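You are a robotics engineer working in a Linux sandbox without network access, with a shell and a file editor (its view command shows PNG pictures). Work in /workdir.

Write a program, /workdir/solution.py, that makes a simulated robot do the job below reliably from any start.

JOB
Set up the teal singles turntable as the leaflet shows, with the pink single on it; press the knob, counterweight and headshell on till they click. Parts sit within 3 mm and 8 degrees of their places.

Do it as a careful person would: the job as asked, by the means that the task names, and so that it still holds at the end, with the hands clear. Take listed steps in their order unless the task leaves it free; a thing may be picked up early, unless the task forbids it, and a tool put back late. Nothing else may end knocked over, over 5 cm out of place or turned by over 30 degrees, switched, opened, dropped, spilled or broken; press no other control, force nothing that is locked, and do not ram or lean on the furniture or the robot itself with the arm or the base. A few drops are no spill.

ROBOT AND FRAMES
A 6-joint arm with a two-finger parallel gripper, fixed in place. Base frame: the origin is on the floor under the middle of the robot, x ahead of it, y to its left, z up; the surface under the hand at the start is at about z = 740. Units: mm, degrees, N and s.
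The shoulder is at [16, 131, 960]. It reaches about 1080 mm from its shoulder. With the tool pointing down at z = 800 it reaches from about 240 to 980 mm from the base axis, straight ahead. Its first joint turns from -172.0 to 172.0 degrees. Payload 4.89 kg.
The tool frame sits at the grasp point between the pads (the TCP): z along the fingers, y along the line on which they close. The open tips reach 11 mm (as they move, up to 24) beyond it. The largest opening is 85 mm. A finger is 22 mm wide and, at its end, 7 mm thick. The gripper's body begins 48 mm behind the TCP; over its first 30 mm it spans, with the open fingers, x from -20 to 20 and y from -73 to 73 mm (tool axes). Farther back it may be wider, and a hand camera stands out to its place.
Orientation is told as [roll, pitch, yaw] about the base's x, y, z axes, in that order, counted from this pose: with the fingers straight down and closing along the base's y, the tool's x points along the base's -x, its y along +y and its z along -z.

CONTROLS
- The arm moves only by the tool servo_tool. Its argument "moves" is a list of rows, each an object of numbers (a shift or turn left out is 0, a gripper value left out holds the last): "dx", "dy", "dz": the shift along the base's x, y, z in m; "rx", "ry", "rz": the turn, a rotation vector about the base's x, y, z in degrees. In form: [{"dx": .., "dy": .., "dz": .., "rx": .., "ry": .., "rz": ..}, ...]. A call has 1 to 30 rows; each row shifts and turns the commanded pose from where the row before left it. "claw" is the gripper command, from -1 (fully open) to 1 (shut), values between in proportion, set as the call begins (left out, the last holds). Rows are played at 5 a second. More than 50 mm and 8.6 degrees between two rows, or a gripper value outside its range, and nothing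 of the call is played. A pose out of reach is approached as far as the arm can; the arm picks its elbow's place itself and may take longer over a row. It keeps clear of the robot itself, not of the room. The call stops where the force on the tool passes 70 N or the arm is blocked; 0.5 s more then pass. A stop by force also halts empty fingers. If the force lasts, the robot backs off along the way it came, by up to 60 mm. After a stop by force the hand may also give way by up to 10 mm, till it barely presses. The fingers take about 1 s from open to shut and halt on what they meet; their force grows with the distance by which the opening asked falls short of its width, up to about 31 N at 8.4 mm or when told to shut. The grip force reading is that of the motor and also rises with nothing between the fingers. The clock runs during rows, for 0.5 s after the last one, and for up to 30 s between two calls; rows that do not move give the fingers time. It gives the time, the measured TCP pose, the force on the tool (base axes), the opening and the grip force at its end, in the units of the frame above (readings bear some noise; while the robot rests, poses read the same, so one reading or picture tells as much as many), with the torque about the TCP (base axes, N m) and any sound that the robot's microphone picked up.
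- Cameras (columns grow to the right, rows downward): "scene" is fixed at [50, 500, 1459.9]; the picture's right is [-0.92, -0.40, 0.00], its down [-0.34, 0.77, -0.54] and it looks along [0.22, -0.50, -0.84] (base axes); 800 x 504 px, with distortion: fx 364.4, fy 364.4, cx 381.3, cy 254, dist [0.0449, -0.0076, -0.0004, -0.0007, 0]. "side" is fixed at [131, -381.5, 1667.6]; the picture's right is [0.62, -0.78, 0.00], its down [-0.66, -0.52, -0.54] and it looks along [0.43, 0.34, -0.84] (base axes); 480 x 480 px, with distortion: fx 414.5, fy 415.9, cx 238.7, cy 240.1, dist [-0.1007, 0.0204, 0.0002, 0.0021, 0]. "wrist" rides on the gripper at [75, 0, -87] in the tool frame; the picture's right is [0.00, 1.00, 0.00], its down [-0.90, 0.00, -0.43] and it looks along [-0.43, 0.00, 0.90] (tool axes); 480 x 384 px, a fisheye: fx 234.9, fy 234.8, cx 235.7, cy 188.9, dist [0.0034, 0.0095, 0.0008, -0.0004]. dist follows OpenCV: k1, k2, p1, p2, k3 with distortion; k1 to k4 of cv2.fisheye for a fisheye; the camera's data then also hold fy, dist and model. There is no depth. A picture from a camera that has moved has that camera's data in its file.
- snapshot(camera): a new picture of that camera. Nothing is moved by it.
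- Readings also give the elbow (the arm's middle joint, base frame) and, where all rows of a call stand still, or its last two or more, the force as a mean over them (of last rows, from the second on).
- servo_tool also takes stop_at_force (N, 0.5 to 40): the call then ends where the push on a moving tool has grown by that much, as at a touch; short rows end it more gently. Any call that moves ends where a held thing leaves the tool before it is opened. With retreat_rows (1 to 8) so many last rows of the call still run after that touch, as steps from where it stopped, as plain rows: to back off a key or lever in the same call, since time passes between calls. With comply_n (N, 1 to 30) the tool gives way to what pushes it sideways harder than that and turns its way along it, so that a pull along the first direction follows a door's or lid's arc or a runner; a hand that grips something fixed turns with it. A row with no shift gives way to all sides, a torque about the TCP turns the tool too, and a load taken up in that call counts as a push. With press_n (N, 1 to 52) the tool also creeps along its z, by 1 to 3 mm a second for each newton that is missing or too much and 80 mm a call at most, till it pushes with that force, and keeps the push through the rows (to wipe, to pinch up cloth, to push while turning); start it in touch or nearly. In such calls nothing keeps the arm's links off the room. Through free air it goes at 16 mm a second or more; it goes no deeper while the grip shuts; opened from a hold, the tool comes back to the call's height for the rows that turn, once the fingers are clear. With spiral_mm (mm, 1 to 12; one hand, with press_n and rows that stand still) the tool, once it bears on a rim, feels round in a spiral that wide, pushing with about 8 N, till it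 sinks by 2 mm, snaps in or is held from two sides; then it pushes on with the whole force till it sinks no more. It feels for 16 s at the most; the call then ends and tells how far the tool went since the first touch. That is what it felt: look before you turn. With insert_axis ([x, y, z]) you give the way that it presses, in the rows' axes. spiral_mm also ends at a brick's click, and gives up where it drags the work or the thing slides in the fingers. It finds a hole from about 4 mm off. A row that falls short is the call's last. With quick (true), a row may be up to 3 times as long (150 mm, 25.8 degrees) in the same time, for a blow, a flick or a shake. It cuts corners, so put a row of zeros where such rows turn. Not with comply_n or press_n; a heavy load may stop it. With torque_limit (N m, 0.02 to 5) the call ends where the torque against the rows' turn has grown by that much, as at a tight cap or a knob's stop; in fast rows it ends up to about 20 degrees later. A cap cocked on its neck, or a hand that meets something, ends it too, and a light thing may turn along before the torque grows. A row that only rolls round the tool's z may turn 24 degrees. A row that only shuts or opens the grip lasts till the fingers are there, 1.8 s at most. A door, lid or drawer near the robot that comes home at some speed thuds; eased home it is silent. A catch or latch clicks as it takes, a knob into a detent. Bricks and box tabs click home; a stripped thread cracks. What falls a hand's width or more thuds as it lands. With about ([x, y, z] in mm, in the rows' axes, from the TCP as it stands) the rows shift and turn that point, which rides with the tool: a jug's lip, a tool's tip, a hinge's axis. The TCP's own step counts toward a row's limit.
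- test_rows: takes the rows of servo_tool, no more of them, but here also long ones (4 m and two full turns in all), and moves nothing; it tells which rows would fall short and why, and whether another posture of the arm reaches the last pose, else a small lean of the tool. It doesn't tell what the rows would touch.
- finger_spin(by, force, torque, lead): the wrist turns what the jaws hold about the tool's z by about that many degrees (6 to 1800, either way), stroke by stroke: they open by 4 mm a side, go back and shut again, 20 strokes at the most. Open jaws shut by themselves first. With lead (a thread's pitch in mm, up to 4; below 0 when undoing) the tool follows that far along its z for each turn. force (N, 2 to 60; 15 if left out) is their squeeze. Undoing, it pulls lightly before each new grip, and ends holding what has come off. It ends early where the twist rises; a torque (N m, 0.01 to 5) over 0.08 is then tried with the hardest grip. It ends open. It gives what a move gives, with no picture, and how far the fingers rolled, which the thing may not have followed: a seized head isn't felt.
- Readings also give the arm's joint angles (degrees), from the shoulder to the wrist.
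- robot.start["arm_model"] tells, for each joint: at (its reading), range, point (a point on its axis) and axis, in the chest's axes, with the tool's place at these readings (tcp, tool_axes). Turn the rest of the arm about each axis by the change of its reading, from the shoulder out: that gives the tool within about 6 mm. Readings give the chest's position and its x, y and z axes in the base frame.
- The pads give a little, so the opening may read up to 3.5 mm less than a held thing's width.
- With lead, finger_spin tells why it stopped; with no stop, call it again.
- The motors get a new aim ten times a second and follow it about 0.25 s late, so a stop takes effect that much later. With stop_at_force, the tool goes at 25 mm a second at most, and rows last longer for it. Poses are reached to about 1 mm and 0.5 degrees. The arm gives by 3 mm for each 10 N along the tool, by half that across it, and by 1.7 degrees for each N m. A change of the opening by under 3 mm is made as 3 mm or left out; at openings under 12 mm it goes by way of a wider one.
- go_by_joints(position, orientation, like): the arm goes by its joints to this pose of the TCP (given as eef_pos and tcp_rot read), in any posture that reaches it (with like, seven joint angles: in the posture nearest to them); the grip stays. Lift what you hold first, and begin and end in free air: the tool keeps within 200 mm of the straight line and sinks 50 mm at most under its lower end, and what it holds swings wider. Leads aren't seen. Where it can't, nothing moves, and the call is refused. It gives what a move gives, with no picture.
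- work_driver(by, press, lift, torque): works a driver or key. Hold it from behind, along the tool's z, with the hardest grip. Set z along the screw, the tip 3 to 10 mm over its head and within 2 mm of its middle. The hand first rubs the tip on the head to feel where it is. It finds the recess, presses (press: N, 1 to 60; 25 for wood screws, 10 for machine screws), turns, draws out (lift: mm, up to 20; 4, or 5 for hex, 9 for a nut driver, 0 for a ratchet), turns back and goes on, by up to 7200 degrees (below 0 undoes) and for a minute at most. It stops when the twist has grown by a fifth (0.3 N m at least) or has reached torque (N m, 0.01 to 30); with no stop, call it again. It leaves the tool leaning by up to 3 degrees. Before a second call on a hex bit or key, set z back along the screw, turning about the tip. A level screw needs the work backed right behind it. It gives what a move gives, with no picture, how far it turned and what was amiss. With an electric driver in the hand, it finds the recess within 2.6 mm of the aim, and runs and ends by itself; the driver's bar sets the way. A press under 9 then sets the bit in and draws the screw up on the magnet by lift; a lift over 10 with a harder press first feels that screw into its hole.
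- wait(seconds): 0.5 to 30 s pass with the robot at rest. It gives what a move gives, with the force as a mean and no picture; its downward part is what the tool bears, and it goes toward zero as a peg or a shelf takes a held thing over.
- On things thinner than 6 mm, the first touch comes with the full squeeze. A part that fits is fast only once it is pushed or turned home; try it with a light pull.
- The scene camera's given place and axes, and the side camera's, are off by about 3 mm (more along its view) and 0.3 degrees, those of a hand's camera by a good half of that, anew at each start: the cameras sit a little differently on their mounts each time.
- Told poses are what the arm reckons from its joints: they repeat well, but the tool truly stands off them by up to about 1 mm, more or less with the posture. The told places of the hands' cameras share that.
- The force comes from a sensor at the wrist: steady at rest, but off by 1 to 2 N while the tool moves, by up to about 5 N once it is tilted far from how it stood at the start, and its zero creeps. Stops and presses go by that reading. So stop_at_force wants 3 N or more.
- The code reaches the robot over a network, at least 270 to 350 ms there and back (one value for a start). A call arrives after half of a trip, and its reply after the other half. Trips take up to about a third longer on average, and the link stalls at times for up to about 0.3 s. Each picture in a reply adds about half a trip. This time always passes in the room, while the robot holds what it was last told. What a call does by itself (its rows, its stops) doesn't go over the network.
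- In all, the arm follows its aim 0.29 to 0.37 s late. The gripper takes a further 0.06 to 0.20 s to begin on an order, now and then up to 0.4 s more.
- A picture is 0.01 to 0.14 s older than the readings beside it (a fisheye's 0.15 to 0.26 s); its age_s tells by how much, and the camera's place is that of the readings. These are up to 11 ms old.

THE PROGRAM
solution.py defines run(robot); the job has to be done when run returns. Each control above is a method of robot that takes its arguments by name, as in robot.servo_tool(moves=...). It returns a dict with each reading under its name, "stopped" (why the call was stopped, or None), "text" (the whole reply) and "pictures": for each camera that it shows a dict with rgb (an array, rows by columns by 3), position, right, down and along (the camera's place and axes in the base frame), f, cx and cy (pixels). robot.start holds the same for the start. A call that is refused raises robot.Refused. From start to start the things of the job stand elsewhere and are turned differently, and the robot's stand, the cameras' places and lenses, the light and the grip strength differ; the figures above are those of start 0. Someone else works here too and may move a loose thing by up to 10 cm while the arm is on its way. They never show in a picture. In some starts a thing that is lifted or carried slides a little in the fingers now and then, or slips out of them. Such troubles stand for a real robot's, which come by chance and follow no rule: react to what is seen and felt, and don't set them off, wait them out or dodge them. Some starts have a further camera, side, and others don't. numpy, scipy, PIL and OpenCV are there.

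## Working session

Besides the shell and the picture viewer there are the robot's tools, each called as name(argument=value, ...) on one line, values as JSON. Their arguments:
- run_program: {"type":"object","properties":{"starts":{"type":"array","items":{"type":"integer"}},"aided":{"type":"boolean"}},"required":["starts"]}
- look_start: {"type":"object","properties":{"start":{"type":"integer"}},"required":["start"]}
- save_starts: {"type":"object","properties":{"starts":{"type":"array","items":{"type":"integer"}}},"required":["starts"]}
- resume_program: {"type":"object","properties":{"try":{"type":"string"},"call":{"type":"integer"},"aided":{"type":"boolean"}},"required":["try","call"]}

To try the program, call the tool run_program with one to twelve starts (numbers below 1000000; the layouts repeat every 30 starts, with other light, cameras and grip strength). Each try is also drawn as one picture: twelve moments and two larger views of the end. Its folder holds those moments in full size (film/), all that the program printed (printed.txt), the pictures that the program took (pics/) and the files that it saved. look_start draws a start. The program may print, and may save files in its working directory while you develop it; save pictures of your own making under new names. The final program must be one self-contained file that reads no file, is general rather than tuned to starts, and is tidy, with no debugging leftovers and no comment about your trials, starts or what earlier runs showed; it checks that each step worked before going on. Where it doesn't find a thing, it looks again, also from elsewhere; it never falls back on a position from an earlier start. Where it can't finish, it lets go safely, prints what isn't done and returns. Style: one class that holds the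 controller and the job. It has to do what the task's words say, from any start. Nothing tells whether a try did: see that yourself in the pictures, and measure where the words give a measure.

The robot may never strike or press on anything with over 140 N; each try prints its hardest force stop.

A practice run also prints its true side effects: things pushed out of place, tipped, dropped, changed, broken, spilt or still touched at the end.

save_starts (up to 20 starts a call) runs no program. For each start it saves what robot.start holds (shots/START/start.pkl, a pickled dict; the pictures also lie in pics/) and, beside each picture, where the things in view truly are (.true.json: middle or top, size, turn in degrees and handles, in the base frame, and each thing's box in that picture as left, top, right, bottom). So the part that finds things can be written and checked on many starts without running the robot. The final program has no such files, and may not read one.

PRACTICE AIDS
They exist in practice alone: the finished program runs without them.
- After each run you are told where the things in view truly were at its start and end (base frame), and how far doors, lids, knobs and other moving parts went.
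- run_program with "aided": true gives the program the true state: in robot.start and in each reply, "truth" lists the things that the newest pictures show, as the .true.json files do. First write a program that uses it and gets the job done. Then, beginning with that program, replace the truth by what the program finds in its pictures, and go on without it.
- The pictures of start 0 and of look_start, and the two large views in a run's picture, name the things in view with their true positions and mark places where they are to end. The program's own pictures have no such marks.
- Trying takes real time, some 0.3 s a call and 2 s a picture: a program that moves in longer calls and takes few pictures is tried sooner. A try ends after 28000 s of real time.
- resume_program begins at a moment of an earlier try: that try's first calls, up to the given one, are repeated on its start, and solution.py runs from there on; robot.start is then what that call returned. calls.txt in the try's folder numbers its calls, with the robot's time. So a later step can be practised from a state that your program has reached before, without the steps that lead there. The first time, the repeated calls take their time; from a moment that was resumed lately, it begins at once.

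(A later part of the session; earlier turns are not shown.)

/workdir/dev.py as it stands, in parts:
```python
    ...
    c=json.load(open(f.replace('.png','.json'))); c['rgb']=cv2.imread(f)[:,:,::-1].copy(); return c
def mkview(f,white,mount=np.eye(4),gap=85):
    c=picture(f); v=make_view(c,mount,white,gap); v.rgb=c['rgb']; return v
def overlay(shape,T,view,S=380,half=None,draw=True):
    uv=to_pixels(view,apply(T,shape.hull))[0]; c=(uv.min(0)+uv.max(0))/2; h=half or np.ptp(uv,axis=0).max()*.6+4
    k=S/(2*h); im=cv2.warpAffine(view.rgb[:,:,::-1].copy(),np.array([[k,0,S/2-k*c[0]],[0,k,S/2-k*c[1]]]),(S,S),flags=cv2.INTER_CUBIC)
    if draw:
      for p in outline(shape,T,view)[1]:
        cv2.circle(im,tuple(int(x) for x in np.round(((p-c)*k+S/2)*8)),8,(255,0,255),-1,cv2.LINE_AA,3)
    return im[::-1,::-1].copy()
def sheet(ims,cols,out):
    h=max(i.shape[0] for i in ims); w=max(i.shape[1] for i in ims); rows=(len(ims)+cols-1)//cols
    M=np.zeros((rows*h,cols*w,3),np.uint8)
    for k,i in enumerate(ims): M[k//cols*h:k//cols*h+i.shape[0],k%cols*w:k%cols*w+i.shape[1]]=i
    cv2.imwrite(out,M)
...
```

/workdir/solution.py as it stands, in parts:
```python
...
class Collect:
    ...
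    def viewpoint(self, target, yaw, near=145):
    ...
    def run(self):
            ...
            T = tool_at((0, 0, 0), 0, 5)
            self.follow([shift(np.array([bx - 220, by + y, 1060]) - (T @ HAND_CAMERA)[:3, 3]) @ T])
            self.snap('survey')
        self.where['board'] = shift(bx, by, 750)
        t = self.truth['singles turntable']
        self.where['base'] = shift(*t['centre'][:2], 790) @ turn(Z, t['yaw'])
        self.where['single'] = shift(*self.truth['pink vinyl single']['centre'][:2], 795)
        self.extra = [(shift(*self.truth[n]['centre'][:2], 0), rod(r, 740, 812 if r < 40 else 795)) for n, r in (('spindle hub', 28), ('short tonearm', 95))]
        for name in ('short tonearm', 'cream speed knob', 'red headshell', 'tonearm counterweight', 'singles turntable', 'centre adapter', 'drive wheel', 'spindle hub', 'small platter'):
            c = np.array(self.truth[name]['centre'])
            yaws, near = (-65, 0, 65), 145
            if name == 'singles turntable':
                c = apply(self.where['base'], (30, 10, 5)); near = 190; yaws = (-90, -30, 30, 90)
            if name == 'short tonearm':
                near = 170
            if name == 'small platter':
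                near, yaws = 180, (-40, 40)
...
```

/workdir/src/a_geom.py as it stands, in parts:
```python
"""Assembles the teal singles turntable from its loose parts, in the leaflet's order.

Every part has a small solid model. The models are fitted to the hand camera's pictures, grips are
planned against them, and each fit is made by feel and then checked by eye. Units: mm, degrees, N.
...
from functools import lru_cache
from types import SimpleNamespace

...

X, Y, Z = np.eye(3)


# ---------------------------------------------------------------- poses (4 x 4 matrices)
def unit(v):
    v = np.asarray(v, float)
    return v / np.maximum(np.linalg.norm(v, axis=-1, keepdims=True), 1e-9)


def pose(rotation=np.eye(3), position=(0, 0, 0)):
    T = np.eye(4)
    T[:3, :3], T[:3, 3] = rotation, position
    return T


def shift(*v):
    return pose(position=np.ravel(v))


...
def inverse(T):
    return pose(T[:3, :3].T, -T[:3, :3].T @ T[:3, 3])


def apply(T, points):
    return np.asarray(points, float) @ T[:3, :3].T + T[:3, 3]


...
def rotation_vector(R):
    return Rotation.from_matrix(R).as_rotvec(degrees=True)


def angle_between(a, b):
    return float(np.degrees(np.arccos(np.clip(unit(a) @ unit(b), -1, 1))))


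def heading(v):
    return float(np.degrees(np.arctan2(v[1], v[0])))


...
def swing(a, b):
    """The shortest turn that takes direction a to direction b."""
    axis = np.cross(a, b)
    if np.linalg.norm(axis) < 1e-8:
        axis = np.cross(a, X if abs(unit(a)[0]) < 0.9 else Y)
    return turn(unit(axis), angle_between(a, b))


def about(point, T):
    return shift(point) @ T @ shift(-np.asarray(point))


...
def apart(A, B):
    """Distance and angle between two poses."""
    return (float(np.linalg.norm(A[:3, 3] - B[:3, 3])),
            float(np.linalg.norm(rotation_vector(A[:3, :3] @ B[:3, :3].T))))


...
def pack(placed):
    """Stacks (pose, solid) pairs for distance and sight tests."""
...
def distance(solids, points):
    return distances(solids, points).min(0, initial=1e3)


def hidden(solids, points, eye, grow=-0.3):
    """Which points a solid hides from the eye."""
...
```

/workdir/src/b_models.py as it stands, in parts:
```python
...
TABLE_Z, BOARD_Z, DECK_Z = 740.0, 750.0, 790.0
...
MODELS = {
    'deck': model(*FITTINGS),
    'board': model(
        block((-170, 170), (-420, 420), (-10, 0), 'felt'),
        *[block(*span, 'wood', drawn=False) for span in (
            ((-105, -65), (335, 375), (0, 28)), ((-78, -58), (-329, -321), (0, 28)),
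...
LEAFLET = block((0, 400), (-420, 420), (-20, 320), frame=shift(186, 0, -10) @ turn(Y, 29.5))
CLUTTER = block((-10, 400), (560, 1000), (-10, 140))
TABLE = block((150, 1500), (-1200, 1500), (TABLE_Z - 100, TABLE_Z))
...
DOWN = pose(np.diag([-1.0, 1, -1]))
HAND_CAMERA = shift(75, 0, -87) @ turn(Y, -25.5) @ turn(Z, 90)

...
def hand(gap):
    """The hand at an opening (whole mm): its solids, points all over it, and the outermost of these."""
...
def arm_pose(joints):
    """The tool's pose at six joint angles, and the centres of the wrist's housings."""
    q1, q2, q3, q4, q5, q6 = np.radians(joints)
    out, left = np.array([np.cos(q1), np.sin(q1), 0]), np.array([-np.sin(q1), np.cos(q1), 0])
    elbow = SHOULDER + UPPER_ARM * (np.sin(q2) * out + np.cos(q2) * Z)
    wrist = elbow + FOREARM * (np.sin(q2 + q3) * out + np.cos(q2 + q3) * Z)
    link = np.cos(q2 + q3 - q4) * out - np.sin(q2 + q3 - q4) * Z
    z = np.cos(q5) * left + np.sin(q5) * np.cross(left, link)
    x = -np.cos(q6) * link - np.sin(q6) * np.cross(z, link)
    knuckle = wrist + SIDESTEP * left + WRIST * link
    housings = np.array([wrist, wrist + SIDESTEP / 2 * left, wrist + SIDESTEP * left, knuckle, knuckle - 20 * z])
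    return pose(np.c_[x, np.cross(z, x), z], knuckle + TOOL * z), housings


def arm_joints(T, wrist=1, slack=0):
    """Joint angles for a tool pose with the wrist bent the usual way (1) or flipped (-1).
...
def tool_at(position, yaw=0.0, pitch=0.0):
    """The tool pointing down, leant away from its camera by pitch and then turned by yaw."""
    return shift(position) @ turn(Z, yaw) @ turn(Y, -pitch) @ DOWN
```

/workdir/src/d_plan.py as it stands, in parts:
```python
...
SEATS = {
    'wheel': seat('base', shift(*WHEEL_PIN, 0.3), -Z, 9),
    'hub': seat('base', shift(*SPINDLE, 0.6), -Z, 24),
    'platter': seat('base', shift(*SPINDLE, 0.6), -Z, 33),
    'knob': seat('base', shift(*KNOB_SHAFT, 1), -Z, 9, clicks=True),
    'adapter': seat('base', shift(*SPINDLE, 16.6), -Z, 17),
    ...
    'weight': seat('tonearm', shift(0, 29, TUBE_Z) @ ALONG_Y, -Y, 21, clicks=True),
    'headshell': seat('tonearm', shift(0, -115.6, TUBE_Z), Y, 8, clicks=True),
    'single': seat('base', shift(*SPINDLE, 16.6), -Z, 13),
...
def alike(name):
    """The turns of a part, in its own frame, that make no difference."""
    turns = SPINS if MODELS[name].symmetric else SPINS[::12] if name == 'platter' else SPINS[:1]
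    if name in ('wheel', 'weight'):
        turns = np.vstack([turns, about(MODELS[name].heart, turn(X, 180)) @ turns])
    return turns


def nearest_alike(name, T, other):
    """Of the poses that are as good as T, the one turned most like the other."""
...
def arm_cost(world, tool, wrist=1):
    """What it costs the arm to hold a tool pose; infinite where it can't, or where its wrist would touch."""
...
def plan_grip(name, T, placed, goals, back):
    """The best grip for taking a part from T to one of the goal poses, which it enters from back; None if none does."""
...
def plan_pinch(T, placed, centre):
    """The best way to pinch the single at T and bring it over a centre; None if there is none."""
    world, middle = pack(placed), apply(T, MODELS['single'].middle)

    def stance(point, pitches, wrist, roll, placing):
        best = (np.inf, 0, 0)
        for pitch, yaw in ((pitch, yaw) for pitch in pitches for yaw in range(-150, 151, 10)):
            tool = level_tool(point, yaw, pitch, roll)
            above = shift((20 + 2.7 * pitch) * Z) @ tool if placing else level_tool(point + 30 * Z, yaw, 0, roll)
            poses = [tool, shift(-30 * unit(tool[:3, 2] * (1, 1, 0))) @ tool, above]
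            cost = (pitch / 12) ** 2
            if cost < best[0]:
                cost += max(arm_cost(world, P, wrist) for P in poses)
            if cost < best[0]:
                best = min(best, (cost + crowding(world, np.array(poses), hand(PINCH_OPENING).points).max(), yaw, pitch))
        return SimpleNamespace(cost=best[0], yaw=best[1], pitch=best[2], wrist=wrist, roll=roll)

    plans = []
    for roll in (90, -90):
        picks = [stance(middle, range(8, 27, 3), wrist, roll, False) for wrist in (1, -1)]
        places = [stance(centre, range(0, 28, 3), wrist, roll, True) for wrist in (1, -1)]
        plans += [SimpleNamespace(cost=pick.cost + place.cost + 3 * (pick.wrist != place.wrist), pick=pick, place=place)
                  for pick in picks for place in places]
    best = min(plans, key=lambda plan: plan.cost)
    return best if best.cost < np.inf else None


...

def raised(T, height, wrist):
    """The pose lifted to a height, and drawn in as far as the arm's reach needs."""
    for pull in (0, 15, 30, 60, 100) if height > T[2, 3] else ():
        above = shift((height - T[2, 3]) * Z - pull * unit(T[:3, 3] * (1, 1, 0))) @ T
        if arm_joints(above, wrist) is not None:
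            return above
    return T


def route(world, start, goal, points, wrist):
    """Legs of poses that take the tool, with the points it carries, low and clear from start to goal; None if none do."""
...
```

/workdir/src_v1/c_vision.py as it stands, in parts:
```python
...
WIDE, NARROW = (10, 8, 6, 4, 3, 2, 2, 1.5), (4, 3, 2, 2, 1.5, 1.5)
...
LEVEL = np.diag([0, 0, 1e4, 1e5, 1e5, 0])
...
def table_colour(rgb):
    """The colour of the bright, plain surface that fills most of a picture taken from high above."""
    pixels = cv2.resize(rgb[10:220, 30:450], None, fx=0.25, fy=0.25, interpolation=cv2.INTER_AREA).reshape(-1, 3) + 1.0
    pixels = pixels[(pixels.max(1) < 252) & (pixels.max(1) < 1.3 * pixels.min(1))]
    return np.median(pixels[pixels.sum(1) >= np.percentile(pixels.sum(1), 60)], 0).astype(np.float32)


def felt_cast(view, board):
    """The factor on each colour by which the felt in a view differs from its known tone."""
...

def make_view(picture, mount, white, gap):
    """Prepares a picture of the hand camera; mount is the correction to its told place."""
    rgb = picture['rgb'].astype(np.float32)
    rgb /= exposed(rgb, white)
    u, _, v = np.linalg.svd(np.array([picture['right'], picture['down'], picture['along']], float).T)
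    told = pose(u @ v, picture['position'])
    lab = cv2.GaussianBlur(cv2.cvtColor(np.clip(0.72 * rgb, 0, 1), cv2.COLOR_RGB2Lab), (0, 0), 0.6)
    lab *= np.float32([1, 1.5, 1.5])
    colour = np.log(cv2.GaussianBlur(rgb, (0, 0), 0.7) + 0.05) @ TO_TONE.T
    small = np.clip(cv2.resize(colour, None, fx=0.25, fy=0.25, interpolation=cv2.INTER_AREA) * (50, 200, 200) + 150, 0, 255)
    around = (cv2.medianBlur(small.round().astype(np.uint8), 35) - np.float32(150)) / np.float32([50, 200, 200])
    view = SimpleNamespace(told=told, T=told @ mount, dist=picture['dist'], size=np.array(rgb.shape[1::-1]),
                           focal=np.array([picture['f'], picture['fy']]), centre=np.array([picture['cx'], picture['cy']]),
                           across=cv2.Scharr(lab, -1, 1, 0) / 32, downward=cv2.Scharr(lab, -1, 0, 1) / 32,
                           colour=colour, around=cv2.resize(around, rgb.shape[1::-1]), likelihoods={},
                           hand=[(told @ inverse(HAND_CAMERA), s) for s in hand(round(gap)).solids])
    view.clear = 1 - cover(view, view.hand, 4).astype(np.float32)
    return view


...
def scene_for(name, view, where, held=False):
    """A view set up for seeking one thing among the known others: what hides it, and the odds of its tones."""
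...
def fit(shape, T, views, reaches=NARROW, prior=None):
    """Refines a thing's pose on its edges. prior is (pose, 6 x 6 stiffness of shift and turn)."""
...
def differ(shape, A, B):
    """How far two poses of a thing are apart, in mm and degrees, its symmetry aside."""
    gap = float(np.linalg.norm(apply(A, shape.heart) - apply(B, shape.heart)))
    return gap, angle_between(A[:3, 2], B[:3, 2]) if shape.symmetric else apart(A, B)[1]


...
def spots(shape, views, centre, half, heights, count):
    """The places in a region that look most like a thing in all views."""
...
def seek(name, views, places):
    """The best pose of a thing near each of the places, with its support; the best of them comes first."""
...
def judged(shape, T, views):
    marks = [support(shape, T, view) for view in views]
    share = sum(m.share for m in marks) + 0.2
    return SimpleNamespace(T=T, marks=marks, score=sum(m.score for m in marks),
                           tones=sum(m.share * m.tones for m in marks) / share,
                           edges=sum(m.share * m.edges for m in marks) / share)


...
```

```bash
cd /workdir && python - <<'E'
p='src/b_models.py'; s=open(p).read()
s=s.replace("HAND_CAMERA = shift(75, 0, -87) @","HAND_CAMERA = shift(75.2, 0, -88.1) @")
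open(p,'w').write(s)
p='src/c_vision.py'; s=open(p).read()
s=s.replace('''def make_view(picture, mount, white, gap):''','''def make_view(picture, mount, white, tool, gap):''')
s=s.replace("hand=[(told @ inverse(HAND_CAMERA), s) for s in hand(round(gap)).solids])","hand=[(tool, s) for s in hand(round(gap)).solids])")
open(p,'w').write(s)
p='dev.py'; s=open(p).read()
s=s.replace("def mkview(f,white,mount=np.eye(4),gap=85):\n    c=picture(f); v=make_view(c,mount,white,gap)","def mkview(f,white,mount=np.eye(4),gap=85,tool=None):\n    c=picture(f); tool=pose(np.array([c['right'],c['down'],c['along']]).T,c['position'])@inverse(HAND_CAMERA) if tool is None else tool; v=make_view(c,mount,white,tool,gap)")
open(p,'w').write(s)
p='src/d_plan.py'; s=open(p).read()
s=s.replace('''        plans += [SimpleNamespace(cost=pick.cost + place.cost + 3 * (pick.wrist != place.wrist), pick=pick, place=place)
                  for pick in picks for place in places]''','''        plans += [SimpleNamespace(pick=pick, place=place, cost=pick.cost + place.cost + abs(pick.yaw - place.yaw) / 80
                                  + 3 * (pick.wrist != place.wrist)) for pick in picks for place in places]''')
s=s.replace('''def raised(''','''def viewpoint(world, target, yaw, near):
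    """A free tool pose from which the camera sees a target along about this yaw; None if there is none."""
    for aside, farther, pitch in product((0, 20, -20, 40, -40), (0, 25, 60), (20, 5)):
        T = tool_at((0, 0, 0), yaw + aside, pitch)
        T = shift(target - apply(T @ HAND_CAMERA, (near + farther) * Z)) @ T
        eye = apply(T, HAND_CAMERA[:3, 3])
        if (arm_cost(world, T) < 1 and distance(world, apply(T, hand(85).points)).min() > 15
                and not hidden(world, target + 25 * unit(eye - target), eye)[0]):
            return T
    return None


def raised(''')
open(p,'w').write(s)
p='src/a_geom.py'; s=open(p).read()
s=s.replace("from types import","from itertools import product\nfrom types import")
open(p,'w').write(s)
E
cat > src/e_job.py <<'E'


# ---------------------------------------------------------------- the job

HEIGHTS = [748, 758, 770, 783, 797]
STILL = {'dx': 0.0}


def stiffness_in(R, shifts, turns):
    """The stiffness of a prior whose spreads, in mm and degrees, are given along the axes of R."""
    K = np.zeros((6, 6))
    K[:3, :3], K[3:, 3:] = (R @ np.diag(4 / np.square(spread)) @ R.T for spread in (shifts, turns))
    return K


def convincing(found):
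    """Whether the views that show a thing all agree on it."""
    return found.edges > 0.24 and found.tones > 0.15 and all(m.edges > 0.17 for m in found.marks if m.share > 0.5)


class Turntable:
    """The arm's controller and the assembly. A step that goes wrong raises RuntimeError and is tried anew."""

    def __init__(self, robot):
        self.robot, self.state = robot, robot.start
        self.where, self.fitted = {}, []
        self.mount, self.white = np.eye(4), None
        self.held = None
        self.pictures, self.truth = [], {}  #D

    def log(self, *words):  #D
        print(f"{self.state['t']:.0f}", *words)  #D
    #D
    def tell(self, name, found):  #D
        t = self.truth.get(name)  #D
        c = apply(found.T, MODELS[name].middle if name != 'tonearm' else (0, -42, 20.5))  #D
        self.log(f"  {name} p{len(self.pictures)} at {c.round(1)} tilt {angle_between(found.T[:3, 2], Z):.0f} s{found.score:.1f} t{found.tones:.2f} e{found.edges:.2f}",  #D
                 ' '.join(f'{m.share:.1f}/{m.edges:.2f}' for m in found.marks), f"err {(c - t['centre']).round(1)} tt{t['tilt']}" if t else '')  #D
    #D
    # ------------------------------------------------------------ moving

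    @property
    def tool(self):
        R = Rotation.from_euler('xyz', self.state['tcp_rot'], degrees=True).as_matrix()
        return pose(R @ DOWN[:3, :3], self.state['eef_pos'])

    @property
    def wrist(self):
        return 1 if self.state['joint angles'][5] > 0 else -1

    def placed(self, *left_out):
        """The solids in the room, as (pose, solid) pairs."""
        things = [(T, s) for name, T in self.where.items() if name not in left_out for s in MODELS[name].bulk]
        around = [(self.where['board'], s) for s in (LEAFLET, CLUTTER) if 'board' in self.where]
        return things + around + [(np.eye(4), TABLE)]

    def servo(self, legs, step=47.0, **options):
        """Plays legs of tool poses with a pause after each; returns why the arm stopped, if it did."""
        rows, at = [], self.tool
        for leg in legs:
            for goal in leg:
                length, angle = apart(at, goal)
                count = int(max(length / step, angle / 8.4)) + 1
                row = np.r_[(goal - at)[:3, 3] / 1000, rotation_vector(goal[:3, :3] @ at[:3, :3].T)] / count
                rows += [dict(zip(('dx', 'dy', 'dz', 'rx', 'ry', 'rz'), row.tolist()))] * count
                at = goal
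            rows.append(STILL)
        for first in range(0, len(rows), 30):
            self.state = self.robot.servo_tool(moves=rows[first:first + 30], **options)
            if self.state['stopped']:
                self.log('   stopped:', self.state['stopped'], self.state['wrist_force'])  #D
                break
        return self.state['stopped']

    def move(self, *legs, **options):
        stopped = self.servo(legs, **options)
        if stopped:
            raise RuntimeError(f'the arm stopped: {stopped}')

    def settle(self, goal):
        for _ in range(3):
            if max(apart(self.tool, goal)) > 0.4:
                self.move([goal])

    def travel(self, goal):
        """Goes to a pose through free air, with whatever the hand holds."""
        points = hand(round(self.state['finger_gap'])).points
        if self.held:
            points = np.vstack([points, apply(self.held.T, MODELS[self.held.name].hull)])
        legs = route(pack(self.placed()), self.tool, goal, points, self.wrist)
        if legs is None:
            raise RuntimeError('there is no free way')
        self.move(*legs)
        if max(apart(self.tool, goal)) > 6:
            raise RuntimeError('the arm fell short')

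    def bend_wrist(self, goal, wrist):
        """Where the wrist has to bend the other way for a goal, changes the posture high above it."""
        if wrist != self.wrist:
            self.move([raised(self.tool, 1000, self.wrist)])
            goal = raised(goal, 1030, wrist)
            rpy = Rotation.from_matrix(goal[:3, :3] @ DOWN[:3, :3]).as_euler('xyz', degrees=True)
            self.state = self.robot.go_by_joints(position=goal[:3, 3].tolist(), orientation=rpy.tolist(),
                                                 like=np.insert(arm_joints(goal, wrist), 2, 0).tolist())
            if self.state['stopped'] or wrist != self.wrist:
                raise RuntimeError('the arm could not change its posture')

    def fingers(self, opening):
        self.state = self.robot.servo_tool(moves=[STILL], claw=float(np.clip(1 - opening / 42.5, -1, 1)))

    # ------------------------------------------------------------ looking

    def picture(self):
        reply = self.robot.snapshot(camera='wrist')
        for t in reply.get('truth', []):  #D
            self.truth[next((n for n in ('base', *SEATS)[::-1] if n in t['name'].replace('singles turntable', 'base').replace('tonearm counter', '')), t['name'])] = t  #D
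        self.pictures.append(dict(tool=self.tool, gap=self.state['finger_gap'], where=dict(self.where), mount=self.mount, white=self.white, held=self.held and (self.held.name, self.held.T), truth=dict(self.truth)))  #D
        return reply['pictures']['wrist']

    def look(self):
        return make_view(self.picture(), self.mount, self.white, self.tool, self.state['finger_gap'])

    def look_from(self, poses):
        views = []
        for T in sorted(poses, key=lambda T: T[1, 3] * np.sign(np.mean(poses, 0)[1, 3] - self.tool[1, 3])):
            self.bend_wrist(T, 1)
            self.travel(T)
            views.append(self.look())
        return views

    def look_around(self, name, target, yaws, near):
        world = pack(self.placed())
        others = pack(self.placed(name))
        poses = [viewpoint(world, others, target, heading(target) + yaw, near) for yaw in yaws]
        if all(T is None for T in poses):
            raise RuntimeError(f'the {name} cannot be seen')
        return self.look_from([T for T in poses if T is not None])

    def look_over(self, nearer=0):
        """Pictures of the whole board and the table before it."""
        x, y = self.where['board'][:2, 3]
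        camera = apply(tool_at((0, 0, 0), 0, 5), HAND_CAMERA[:3, 3])
        return self.look_from([tool_at((max(x - 220 - nearer, 400), y + along, 1060) - camera, 0, 5)
                               for along in (-480, -240, 0, 240, 480)])

    def scenes(self, name, views):
        return [scene_for(name, view, self.where) for view in views]

    def search(self, name, views):
        """The likeliest poses of a thing anywhere in the views of the whole board."""
        scenes, shape = self.scenes(name, views), MODELS[name]
        places = spots(shape, scenes, self.where['board'][:2, 3] - (60, 0), (290, 590),
                       [DECK_Z] if name == 'base' else HEIGHTS, 4 if shape.radius < 50 else 1)
        return seek(name, scenes, places)

    def find_board(self):
        for x, y in ((610, 0), (560, 150), (560, -150)):
            self.travel(tool_at((x, y, 1150), 0, 15))
            picture = self.picture()
            self.white = table_colour(picture['rgb'])
            view = make_view(picture, self.mount, self.white, self.tool, self.state['finger_gap'])
            found = find_board(view)
            self.tell('board', found)  #D
            if found.tones > 0.2:
                self.where['board'] = found.T
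                self.white = self.white * felt_cast(view, found.T)
                return
        raise RuntimeError('the board is not in sight')

    def calibrate(self, things, views):
        """Corrects the camera's mount on level things, each given as name, model, height and views."""
        starts = [shift(0, 0, z - self.where[name][2, 3]) @ self.where[name] for name, _, z, _ in things]
        starts = [about(T[:3, 3], swing(T[:3, 2], Z)) @ T for T in starts]
        self.mount, poses = calibrate([(MODELS[shape], T, self.scenes(name, seen))
                                       for (name, shape, _, seen), T in zip(things, starts)], self.mount)
        self.where.update((thing[0], T) for thing, T in zip(things, poses))
        for view in views:
            view.T = view.told @ self.mount
        self.log('mount', self.mount[:3, 3].round(2), rotation_vector(self.mount[:3, :3]).round(2))  #D

    def survey(self):
        """Finds the board, the base and all parts, and learns how the camera sits on the hand."""
        self.find_board()
        wide = self.look_over()
        for name in ('base', 'single', 'platter'):
            found = self.search(name, wide)[0]
            self.tell(name, found)  #D
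            self.where[name] = found.T
        large = [('single', 'single', 795.0), ('platter', 'platter', BOARD_Z)]
        large = [thing for thing in large if abs(apply(self.where[thing[0]], (0, 0, 0))[2] - thing[2]) < 7]
        self.calibrate([(*thing, wide) for thing in [('board', 'board', BOARD_Z), ('base', 'base', DECK_Z)] + large], wide)
        for name in ('adapter', 'hub', 'tonearm', 'wheel', 'headshell', 'knob', 'weight'):
            found = self.search(name, wide)[0]
            self.tell(name, found)  #D
            self.where[name] = found.T
        close = self.look_around('base', apply(self.where['base'], (30, 10, 5)), (-90, -30, 30, 90), 190)
        T = self.where['base']
        self.where['base'] = fit(MODELS['base'], T, self.scenes('base', close), WIDE, (T, LEVEL))
        self.calibrate([('base', 'deck', DECK_Z, close)] + [(*thing, wide + close) for thing in large], wide + close)
        T = self.where['board']
        self.where['board'] = fit(MODELS['board'], T, self.scenes('board', wide), WIDE, (T, LEVEL))
        self.tell('base', judged(MODELS['base'], self.where['base'], self.scenes('base', close)))  #D

    def recognise(self, name, views):
        """The best pose of a part in close views, with a leaning towards the pose that is expected."""
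        scenes, shape, T = self.scenes(name, views), MODELS[name], self.where[name]
        expected = judged(shape, fit(shape, T, scenes, WIDE[2:]), scenes)
        places = spots(shape, scenes, apply(T, shape.heart)[:2], (120, 120), HEIGHTS + [812, 830], 3 if shape.radius < 50 else 1)
        best = seek(name, scenes, places)[0]
        return expected if expected.score > best.score - 0.03 else best

    def locate(self, name):
        """Finds a part's exact pose; where it isn't seen, looks again from other sides and over the whole table."""
        shape = MODELS[name]
        for attempt in range(5):
            if attempt in (2, 4):
                self.where[name] = self.search(name, self.look_over(20 * attempt))[0].T
            target = apply(self.where[name], shape.middle)
            yaws = np.array([-65, 0, 65]) + (0, 25, 0, -25, 10)[attempt]
            found = self.recognise(name, self.look_around(name, target, yaws, 135 + shape.size / 4))
            self.tell(name, found)  #D
            if found.edges > 0.17:
                self.where[name] = found.T
            if convincing(found) and np.linalg.norm(apply(found.T, shape.middle) - target) < 35:
                return
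        raise RuntimeError(f'the {name} was not found')

    def confirm(self, name, view, shape=None, spread=1.5, turns=1.0):
        """Checks in one view that a thing is still where it was; returns its pose, a little refined."""
        scenes, T = self.scenes(name, [view]), self.where[name]
        prior = (T, stiffness_in(np.eye(3), (spread, spread, 0.2), (0.1, 0.1, turns)))
        found = judged(MODELS[name], fit(MODELS[shape or name], T, scenes, NARROW, prior), scenes)
        self.log(f'  confirm {name} p{len(self.pictures)} by {(found.T - T)[:3, 3].round(1)} {rotation_vector(found.T[:3, :3] @ T[:3, :3].T).round(1)} t{found.tones:.2f} e{found.edges:.2f} sh{found.marks[0].share:.2f}')  #D
        if found.marks[0].share > 0.3 and (found.edges < 0.17 or found.tones < 0):
            raise RuntimeError(f'the {name} has moved')
        return found.T

    def check_hold(self, view):
        """Sees how the held part sits between the fingers."""
        name, tool = self.held.name, self.tool
        shape, T = MODELS[name], tool @ self.held.T
        scenes = [scene_for(name, view, self.where, held=True)]
        firm = judged(shape, fit(shape, T, scenes, NARROW, (T, stiffness_in(tool[:3, :3], (1.5, 0.4, 0.7), (0.6, 2, 0.6)))), scenes)
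        H = inverse(tool) @ firm.T  #D
        self.log(f'  hold {name} p{len(self.pictures)} by {(apply(H, shape.middle) - apply(self.held.T, shape.middle)).round(1)} {rotation_vector(H[:3, :3] @ self.held.T[:3, :3].T).round(1)} t{firm.tones:.2f} e{firm.edges:.2f} sh{firm.marks[0].share:.2f}')  #D
        self.held.T = inverse(tool) @ firm.T

    # ------------------------------------------------------------ handling

    def seat_pose(self, name):
        return self.where[SEATS[name].host] @ SEATS[name].T

    def way_in(self, name):
        return self.where[SEATS[name].host][:3, :3] @ SEATS[name].way

    def misfit(self, name):
        """How far a part is from its seat, in mm and degrees."""
        T = self.where[name]
        return differ(MODELS[name], T, nearest_alike(name, self.seat_pose(name), T))

    def pick(self, name, plan):
        tool = plan.start @ plan.grip
        self.travel(tool @ shift(0, 0, -45))
        self.fingers(plan.opening)
        T = self.confirm(name, self.look())
        tool = shift(apply(T, MODELS[name].middle) - apply(self.where[name], MODELS[name].middle)) @ tool
        self.move([tool @ shift(0, 0, -24)])
        self.move([tool], step=3, stop_at_force=8)
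        self.settle(tool)
        self.fingers(0)
        self.log(f"  gap {self.state['finger_gap']} for {plan.width} force {self.state['wrist_force']} off {(self.tool - tool)[:3, 3].round(1)}")  #D
        if not -4.5 < self.state['finger_gap'] - plan.width < 2.5:
            raise RuntimeError(f'the {name} is not between the fingers')
        del self.where[name]
        self.held = SimpleNamespace(name=name, T=inverse(plan.grip), opening=plan.release)
        self.move([raised(self.tool, self.tool[2, 3] + 40, 1)], step=15)

    def let_go(self):
        """Opens the fingers and draws them back from the part."""
        held, self.held = self.held, None
        self.where[held.name] = self.tool @ held.T
        self.fingers(held.opening)
        self.move([raised(self.tool @ shift(0, 0, -30), self.tool[2, 3] + 35, 1)], step=15)

    def insert(self, name, goal):
        place = SEATS[name]

        def tool_before(distance):
            seated = nearest_alike(name, self.seat_pose(name), goal)
            return shift(-distance * self.way_in(name)) @ seated @ inverse(self.held.T)

        def short():
            return (tool_before(0) - self.tool)[:3, 3] @ self.way_in(name)

        self.travel(tool_before(place.length + 18))
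        view = self.look()
        self.check_hold(view)
        self.where[name] = self.tool @ self.held.T
        T = self.confirm(place.host, view, 'deck' if place.host == 'base' else None, turns=0.3 if place.host == 'base' else 1)
        del self.where[name]
        self.where[place.host] = T
        self.settle(tool_before(place.length + 4))
        self.servo([[tool_before(-1.5)]], step=1.3, stop_at_force=6)
        self.log(f"  short {short():.1f} off {(self.tool - tool_before(0))[:3, 3].round(1)}", self.state['wrist_force'], self.state['text'][:0])  #D
        if short() > 1.5 or place.clicks:
            options = dict(spiral_mm=4) if short() > place.length - 3 else {}
            self.state = self.robot.servo_tool(moves=[STILL] * 8, press_n=26 if place.clicks else 9,
                                               insert_axis=self.way_in(name).tolist(), **options)
            self.log(f"  pressed {short():.1f} off {(self.tool - tool_before(0))[:3, 3].round(1)}", self.state['text'])  #D
        self.let_go()

    def install(self, name):
        place = SEATS[name]
        self.locate(name)
        goals = self.seat_pose(name) @ alike(name)
        plan = plan_grip(name, self.where[name], self.placed(name), goals, -self.way_in(name) * (place.length + 18))
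        if plan is None:
            raise RuntimeError(f'no grip suits the {name}')
        self.log(f'plan {name} {plan.cost:.1f} w{plan.width} tilts', [round(angle_between((T @ plan.grip)[:3, 2], -Z)) for T in (plan.start, plan.goal)])  #D
        self.pick(name, plan)
        self.insert(name, plan.goal)
        self.fingers(85)
        self.locate(name)
        self.log(f'== {name} misfit', np.round(self.misfit(name), 1), (inverse(self.seat_pose(name)) @ self.where[name])[:3, 3].round(1))  #D

    def run(self):
        try:
            self.survey()
            for name in list(SEATS)[:-1]:
                self.install(name)
        except RuntimeError as trouble:
            print('not done:', trouble)
        finally:  #D
            import pickle  #D
            pickle.dump(self.pictures, open('log.pkl', 'wb'))  #D


def run(robot):
    Turntable(robot).run()
E
python - <<'E'
p='/workdir/src/d_plan.py'; s=open(p).read()
s=s.replace("def viewpoint(world, target, yaw, near):","def viewpoint(world, others, target, yaw, near):").replace("not hidden(world, target + 25 * unit(eye - target), eye)[0]","not hidden(others, target + 25 * unit(eye - target), eye)[0]")
s=s.replace('''"""A free tool pose from which the camera sees a target along about this yaw; None if there is none."""''','''"""A free tool pose from which the camera sees a target past the other things, along about this yaw, or None."""''')
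open(p,'w').write(s)
E
cat > build.py <<'E'
import glob,sys,re
s=''.join(open(f).read() for f in sorted(glob.glob('/workdir/src/[a-e]_*.py')))
if 'final' in sys.argv: s=''.join(l for l in s.splitlines(True) if not l.rstrip().endswith('#D'))
else: s=s.replace('X, Y, Z = np.eye(3)\n','X, Y, Z = np.eye(3)\nnp.set_printoptions(suppress=True)\n')
compile(s,'s','exec'); open('/workdir/solution.py','w').write(s); print(len(s.splitlines()),'lines')
E
python build.py; python -m pyflakes solution.py 2>&1 | head
```

```text
1395 lines
python3.13: No module named pyflakes
```

run_program(starts=[0,12], aided=true)

```text
start 0: the program ran to its end; ended at 9 s after 6 calls; force stops 0; side effects: none; picture: runs/009_start0/film.png
truly, at the start (base frame, mm): singles turntable middle [718.0, 38.0, 794.0], turned -5.0 degrees; spindle hub middle [625.0, 405.0, 782.0], turned -90.0 degrees; drive wheel middle [618.0, 463.0, 755.0], turned -141.0 degrees; small platter middle [770.0, 335.0, 758.0], turned -82.0 degrees; centre adapter middle [572.0, 212.0, 756.0], turned -32.0 degrees; pink vinyl single middle [772.0, -250.0, 796.0], turned -90.0 degrees; short tonearm middle [609.0, -393.0, 752.0], turned 98.0 degrees; red headshell middle [580.0, -254.0, 758.0], turned -10.0 degrees; tonearm counterweight middle [582.0, -155.0, 763.0], turned 0.0 degrees; cream speed knob middle [511.0, -304.0, 748.0], turned -46.0 degrees
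truly, at the end (base frame, mm): singles turntable middle [718.0, 38.0, 794.0], turned -5.0 degrees; spindle hub middle [625.0, 405.0, 782.0], turned -90.0 degrees; drive wheel middle [618.0, 463.0, 755.0], turned -141.0 degrees; small platter middle [770.0, 335.0, 758.0], turned -82.0 degrees; centre adapter middle [572.0, 212.0, 756.0], turned -32.0 degrees; pink vinyl single middle [772.0, -250.0, 796.0], turned -90.0 degrees; short tonearm middle [609.0, -393.0, 752.0], turned 98.0 degrees; red headshell middle [580.0, -254.0, 758.0], turned -10.0 degrees; tonearm counterweight middle [582.0, -155.0, 763.0], turned 0.0 degrees; cream speed knob middle [511.0, -304.0, 748.0], turned -46.0 degrees
3   board p1 at [708.4  48.2 770. ] tilt 0 s0.5 t0.09 e0.44 1.0/0.52 
5   board p2 at [708.   49.3 770. ] tilt 0 s0.5 t0.12 e0.39 1.0/0.47 
9   board p3 at [708.4  49.  770. ] tilt 0 s0.5 t0.08 e0.44 1.0/0.53 
not done: the board is not in sight

start 12: the program ran to its end; ended at 9 s after 6 calls; force stops 0; side effects: none; picture: runs/009_start12/film.png
truly, at the start (base frame, mm): singles turntable middle [640.0, 50.0, 794.0], turned -90.0 degrees; spindle hub middle [589.0, 457.0, 778.0], turned -5.0 degrees; drive wheel middle [486.0, 364.0, 753.0], turned 67.0 degrees; small platter middle [720.0, 335.0, 758.0], turned -82.0 degrees; centre adapter middle [586.0, 341.0, 756.0], turned 126.0 degrees; pink vinyl single middle [722.0, -250.0, 796.0], turned -90.0 degrees; short tonearm middle [594.0, -167.0, 762.0], turned -177.0 degrees; red headshell middle [530.0, -254.0, 758.0], turned -10.0 degrees; tonearm counterweight middle [532.0, -155.0, 763.0], turned 0.0 degrees; cream speed knob middle [565.0, -333.0, 758.0], turned 59.0 degrees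; beige felt board middle [660.0, 50.0, 770.0], turned -90.0 degrees
truly, at the end (base frame, mm): singles turntable middle [640.0, 50.0, 794.0], turned -90.0 degrees; spindle hub middle [589.0, 457.0, 778.0], turned -5.0 degrees; drive wheel middle [486.0, 364.0, 753.0], turned 67.0 degrees; small platter middle [720.0, 335.0, 758.0], turned -82.0 degrees; centre adapter middle [586.0, 341.0, 756.0], turned 126.0 degrees; pink vinyl single middle [722.0, -250.0, 796.0], turned -90.0 degrees; short tonearm middle [594.0, -167.0, 762.0], turned -177.0 degrees; red headshell middle [530.0, -254.0, 758.0], turned -10.0 degrees; tonearm counterweight middle [532.0, -155.0, 763.0], turned 0.0 degrees; cream speed knob middle [565.0, -333.0, 758.0], turned 59.0 degrees
2   board p1 at [657.5  49.1 770. ] tilt 0 s0.4 t0.06 e0.47 1.0/0.56 
5   board p2 at [657.8  49.2 770. ] tilt 0 s0.5 t0.11 e0.43 1.0/0.52 
8   board p3 at [657.6  48.8 770. ] tilt 0 s0.6 t0.07 e0.50 1.0/0.60 
not done: the board is not in sight
```

```bash
cd /workdir && sed -i 's/if found.tones > 0.2:/if found.edges > 0.22 and found.tones > -0.2:/' src/e_job.py && python build.py
```

```text
1395 lines
```

run_program(starts=[0,12], aided=true)

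```text
start 0: the program ran to its end; ended at 218 s after 92 calls; force stops 0; side effects: sp platter is still touched; picture: runs/010_start0/film.png
truly, at the start (base frame, mm): singles turntable middle [718.0, 38.0, 794.0], turned -5.0 degrees; spindle hub middle [625.0, 405.0, 782.0], turned -90.0 degrees; drive wheel middle [618.0, 463.0, 755.0], turned -141.0 degrees; small platter middle [770.0, 335.0, 758.0], turned -82.0 degrees; centre adapter middle [572.0, 212.0, 756.0], turned -32.0 degrees; pink vinyl single middle [772.0, -250.0, 796.0], turned -90.0 degrees; short tonearm middle [609.0, -393.0, 752.0], turned 98.0 degrees; red headshell middle [580.0, -254.0, 758.0], turned -10.0 degrees; tonearm counterweight middle [582.0, -155.0, 763.0], turned 0.0 degrees; cream speed knob middle [511.0, -304.0, 748.0], turned -46.0 degrees
truly, at the end (base frame, mm): singles turntable middle [718.0, 38.0, 794.0], turned -5.0 degrees; spindle hub middle [678.0, 41.0, 796.0], turned -117.0 degrees; drive wheel middle [682.0, 96.0, 795.0], turned -136.0 degrees; small platter middle [770.0, 336.0, 758.0], turned -82.0 degrees; centre adapter middle [572.0, 212.0, 756.0], turned -32.0 degrees; pink vinyl single middle [772.0, -250.0, 796.0], turned -90.0 degrees; short tonearm middle [609.0, -393.0, 752.0], turned 98.0 degrees; red headshell middle [580.0, -254.0, 758.0], turned -10.0 degrees; tonearm counterweight middle [582.0, -155.0, 763.0], turned 0.0 degrees; cream speed knob middle [511.0, -304.0, 748.0], turned -46.0 degrees; beige felt board middle [710.0, 50.0, 770.0], turned -90.0 degrees; lilac t-shirt middle [818.0, 707.0, 784.0], its own corners (two of the hem, then the upper outer ends) [[912.0, 715.0, 743.0], [808.0, 688.0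, 742.0], [899.0, 836.0, 752.0], [887.0, 648.0, 741.0]], the middle of its top edge [708.0, 739.0, 744.0], 12% lying open; turntable leaflet middle [1007.0, 25.0, 873.0], turned -93.0 degrees
5 e0.42 0.0/0.00 0.0/0.00 0.6/0.49 1.0/0.43 1.0/0.47 err [-0.2 -2.9 -0.2] tt0
18   headshell p6 at [ 579.6 -256.9  758.7] tilt 0 s1.4 t0.42 e0.37 1.0/0.38 1.0/0.38 1.0/0.43 0.0/0.00 0.0/0.00 err [-0.4 -2.9  0.7] tt90
18   knob p6 at [ 510.9 -306.4  747.7] tilt 0 s2.4 t0.67 e0.45 1.0/0.54 1.0/0.42 1.0/0.49 0.0/0.00 0.0/0.00 err [-0.1 -2.4 -0.3] tt0
18   weight p6 at [ 582.6 -156.9  762.8] tilt 90 s1.2 t0.25 e0.32 1.0/0.30 1.0/0.39 1.0/0.33 0.7/0.30 0.0/0.00 err [ 0.6 -1.9 -0.2] tt90
63 mount [ 2.2  -2.12  1.07] [-0.17 -0.13 -0.03]
63   base p10 at [717.5  38.4 794.5] tilt 0 s3.2 t0.81 e0.42 0.9/0.43 0.9/0.46 0.9/0.47 0.9/0.41 err [-0.5  0.4  0.5] tt0
80   wheel p13 at [617.2 463.1 754.7] tilt 0 s1.9 t0.26 e0.53 1.0/0.56 0.6/0.52 1.0/0.61 err [-0.8  0.1 -0.3] tt0
80 plan wheel 2.0 w30 tilts [0, 0]
88   confirm wheel p14 by [-0.2 -0.3 -0. ] [ 0. -0.  0.] t0.26 e0.54 sh1.00
99   gap 29.9 for 30 force [-0.4, 0.1, -0.1] off [0.1 0.3 0.4]
105   hold wheel p15 by [0.2 0.3 0.1] [0.  0.1 0. ] t0.30 e0.44 sh1.00
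105   confirm base p15 by [-0.3 -0.3  0. ] [ 0. -0.  0.] t0.72 e0.37 sh0.76
113   short -0.7 off [-0.5  0.1 -0.7] [-0.1, 0.2, 1.2] 
127   wheel p18 at [681.9  96.5 794.6] tilt 180 s2.2 t0.16 e0.57 1.0/0.63 1.0/0.59 1.0/0.61 err [-0.1  0.5 -0.4] tt0
127 == wheel misfit [1.3 0. ] [0.  0.3 8.8]
142   hub p21 at [624.4 405.2 782.7] tilt 0 s2.9 t0.70 e0.49 1.0/0.51 1.0/0.49 1.0/0.57 err [-0.6  0.2  0.7] tt0
142 plan hub 0.6 w6.8 tilts [0, 0]
152   confirm hub p22 by [-0.5 -0.2 -0. ] [ 0.  0. -0.] t0.69 e0.42 sh0.98
160   gap 6.7 for 6.8 force [-0.6, 0.7, -0.1] off [0.7 1.1 0.1]
165   hold hub p23 by [ 0.7 -0.1  0.1] [ 0.  -0.1  0. ] t0.32 e0.33 sh0.64
165   confirm base p23 by [-0.2  0.2  0. ] [-0.  0.  0.] t0.73 e0.29 sh0.62
176    stopped: stopped in row 25: the force on the tool changed by as much as was asked; the commanded pose now lies on the row's line, as far along as the tool got [-0.6, 0.3, -0.4]
176   short 0.9 off [-0.  -0.3  0.9] [-0.6, 0.3, -0.4] 
191   hub p26 at [677.3  41.6 796.7] tilt 0 s2.5 t0.36 e0.50 1.0/0.54 1.0/0.58 1.0/0.50 err [-0.7  0.6  0.7] tt0
191 == hub misfit [0.9 0.2] [0.2 0.1 0.9]
204   platter p29 at [768.8 335.1 758.2] tilt 0 s2.7 t0.75 e0.49 1.0/0.53 1.0/0.55 1.0/0.50 err [-1.2  0.1  0.2] tt0
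204 plan platter 0.1 w63.6 tilts [0, 0]
211   confirm platter p30 by [-0.1  0.2  0. ] [-0.  -0.   0.2] t0.72 e0.53 sh0.92
218   gap 54.8 for 63.6 force [-1.5, 0.2, -0.7] off [-0.3  1.1  0.1]
not done: the platter is not between the fingers

start 12: the program ran to its end; ended at 212 s after 92 calls; force stops 0; side effects: none; picture: runs/010_start12/film.png
truly, at the start (base frame, mm): singles turntable middle [640.0, 50.0, 794.0], turned -90.0 degrees; spindle hub middle [589.0, 457.0, 778.0], turned -5.0 degrees; drive wheel middle [486.0, 364.0, 753.0], turned 67.0 degrees; small platter middle [720.0, 335.0, 758.0], turned -82.0 degrees; centre adapter middle [586.0, 341.0, 756.0], turned 126.0 degrees; pink vinyl single middle [722.0, -250.0, 796.0], turned -90.0 degrees; short tonearm middle [594.0, -167.0, 762.0], turned -177.0 degrees; red headshell middle [530.0, -254.0, 758.0], turned -10.0 degrees; tonearm counterweight middle [532.0, -155.0, 763.0], turned 0.0 degrees; cream speed knob middle [565.0, -333.0, 758.0], turned 59.0 degrees; beige felt board middle [660.0, 50.0, 770.0], turned -90.0 degrees
truly, at the end (base frame, mm): singles turntable middle [640.0, 50.0, 794.0], turned -90.0 degrees; spindle hub middle [589.0, 457.0, 778.0], turned -5.0 degrees; drive wheel middle [695.0, 91.0, 795.0], turned 61.0 degrees; small platter middle [720.0, 335.0, 758.0], turned -82.0 degrees; centre adapter middle [586.0, 341.0, 756.0], turned 126.0 degrees; pink vinyl single middle [722.0, -250.0, 796.0], turned -90.0 degrees; short tonearm middle [594.0, -167.0, 762.0], turned -177.0 degrees; red headshell middle [530.0, -254.0, 758.0], turned -10.0 degrees; tonearm counterweight middle [532.0, -155.0, 763.0], turned 0.0 degrees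; cream speed knob middle [565.0, -333.0, 758.0], turned 59.0 degrees; beige felt board middle [660.0, 50.0, 770.0], turned -90.0 degrees; turntable leaflet middle [966.0, 40.0, 873.0], turned -90.0 degrees
 0 s3.2 t0.78 e0.71 0.4/0.77 0.9/0.78 0.7/0.77 0.6/0.72 0.0/0.00 err [-1.  -1.3  0.3] tt0
18   platter p6 at [718.  333.5 759.8] tilt 0 s2.2 t0.60 e0.44 0.0/0.00 1.0/0.48 0.7/0.49 1.0/0.49 0.4/0.36 err [-2.  -1.5  1.8] tt0
18 mount [ 0.11 -0.93  1.84] [-0.31 -0.11 -0.05]
18   adapter p6 at [586.6 338.9 756.2] tilt 0 s3.9 t0.74 e0.54 0.0/0.00 0.3/0.53 1.0/0.56 1.0/0.56 1.0/0.63 err [ 0.6 -2.1  0.2] tt0
18   hub p6 at [589.7 454.7 778.9] tilt 0 s2.2 t0.37 e0.44 0.0/0.00 0.0/0.00 1.0/0.32 1.0/0.45 1.0/0.63 err [ 0.7 -2.3  0.9] tt0
18   tonearm p6 at [ 594.7 -169.   762.2] tilt 13 s2.9 t0.61 e0.42 1.0/0.37 1.0/0.43 0.9/0.53 0.2/0.50 0.0/0.00 err [ 0.7 -2.   0.2] tt13
18   wheel p6 at [486.9 362.1 753.1] tilt 44 s1.2 t-0.11 e0.47 0.0/0.00 0.0/0.00 1.0/0.57 1.0/0.46 1.0/0.47 err [ 0.9 -1.9  0.1] tt39
18   headshell p6 at [ 530.4 -256.   758.5] tilt 0 s1.2 t0.36 e0.36 1.0/0.36 1.0/0.38 1.0/0.40 0.0/0.00 0.0/0.00 err [ 0.4 -2.   0.5] tt90
18   knob p6 at [ 565.8 -334.7  757.2] tilt 0 s1.9 t0.30 e0.48 1.0/0.47 1.0/0.56 1.0/0.50 0.0/0.00 0.0/0.00 err [ 0.8 -1.7 -0.8] tt0
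18   weight p6 at [ 532.7 -156.6  762.7] tilt 90 s1.0 t0.07 e0.35 1.0/0.36 1.0/0.33 1.0/0.41 0.6/0.33 0.0/0.00 err [ 0.7 -1.6 -0.3] tt90
62 mount [ 1.4  -1.97  1.45] [-0.29 -0.03 -0.09]
62   base p10 at [639.5  50.2 794.5] tilt 0 s3.6 t0.81 e0.46 0.8/0.50 0.9/0.51 0.9/0.50 0.9/0.43 err [-0.5  0.2  0.5] tt0
75   wheel p13 at [485.7 363.9 753.3] tilt 39 s2.7 t0.45 e0.58 1.0/0.60 1.0/0.64 1.0/0.60 err [-0.3 -0.1  0.3] tt39
75 plan wheel 2.6 w30 tilts [39, 0]
82   confirm wheel p14 by [ 0.1  0.1 -0. ] [-0. -0. -0.] t0.40 e0.54 sh1.00
88   gap 30.0 for 30 force [0.0, -0.5, 0.3] off [ 0.1  0.  -0. ]
94   hold wheel p15 by [ 0.1 -0.2  0.1] [-0.   0.2  0. ] t0.26 e0.44 sh1.00
94   confirm base p15 by [-0.2 -0.2  0. ] [-0. -0.  0.] t0.71 e0.41 sh0.77
103   short -0.8 off [ 0.1  0.2 -0.8] [0.0, 0.0, 2.3] 
118   wheel p18 at [694.2  90.4 794.9] tilt 180 s2.2 t0.09 e0.59 1.0/0.65 1.0/0.63 1.0/0.63 err [-0.8 -0.6 -0.1] tt0
130   wheel p21 at [694.4  90.5 794.8] tilt 180 s2.4 t0.09 e0.63 1.0/0.63 1.0/0.68 1.0/0.70 err [-0.6 -0.5 -0.2] tt0
163   wheel p29 at [694.3  90.4 794.7] tilt 0 s2.3 t0.06 e0.62 1.0/0.63 1.0/0.67 1.0/0.69 err [-0.7 -0.6 -0.3] tt0
177   wheel p32 at [694.3  90.5 794.8] tilt 0 s2.3 t0.07 e0.61 1.0/0.66 1.0/0.66 1.0/0.65 err [-0.7 -0.5 -0.2] tt0
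212   wheel p40 at [694.3  90.6 794.8] tilt 180 s2.4 t0.10 e0.62 1.0/0.63 1.0/0.67 1.0/0.67 err [-0.7 -0.4 -0.2] tt0
not done: the wheel was not found
```

```bash
cd /workdir && cat > rv.py <<'E'
"""rv.py run name:pic ... -> overlays of the pose believed after that picture"""
from dev import *
def load(d):
    d=glob.glob('/workdir/runs/'+d)[0]; L=pickle.load(open(d+'/log.pkl','rb')); F=sorted(glob.glob(d+'/pics/*wrist.png'))[1:]
    for l,f in zip(L,F): l['file']=f
    return [None]+L
def view(l): return mkview(l['file'],l['white'],l['mount'],l['gap'],l['tool'])
if __name__=='__main__':
    ims=[]; S=int(os.environ.get('S',330))
    for a in sys.argv[1:]:
        if ':' not in a and '_' in a: L=load(a); continue
        if ':' not in a: ims.append(cv2.resize(cv2.imread(L[int(a)]['file'])[::-1,::-1],(S*5//4,S))); continue
        n,p,*q=a.split(':'); p=int(p); v=view(L[p]); nxt=L[min(int(q[0]) if q else p+1,len(L)-1)]
        held=nxt['held'] if nxt['held'] and nxt['held'][0]==n else L[p]['held'] if L[p]['held'] and L[p]['held'][0]==n else None
        T=L[p]['tool']@held[1] if held else nxt['where'][n]
        ims.append(overlay(MODELS[n],T,scene_for(n,v,L[p]['where'],bool(held)),S=S,draw=not os.environ.get('RAW')))
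    sheet(ims,int(os.environ.get('C',4)),'v/s.png')
E
python rv.py 010_start12 wheel:13 wheel:15 wheel:17:19 wheel:18 010_start0 hub:23 23 hub:25:27 30
```

```text
(no output)
```

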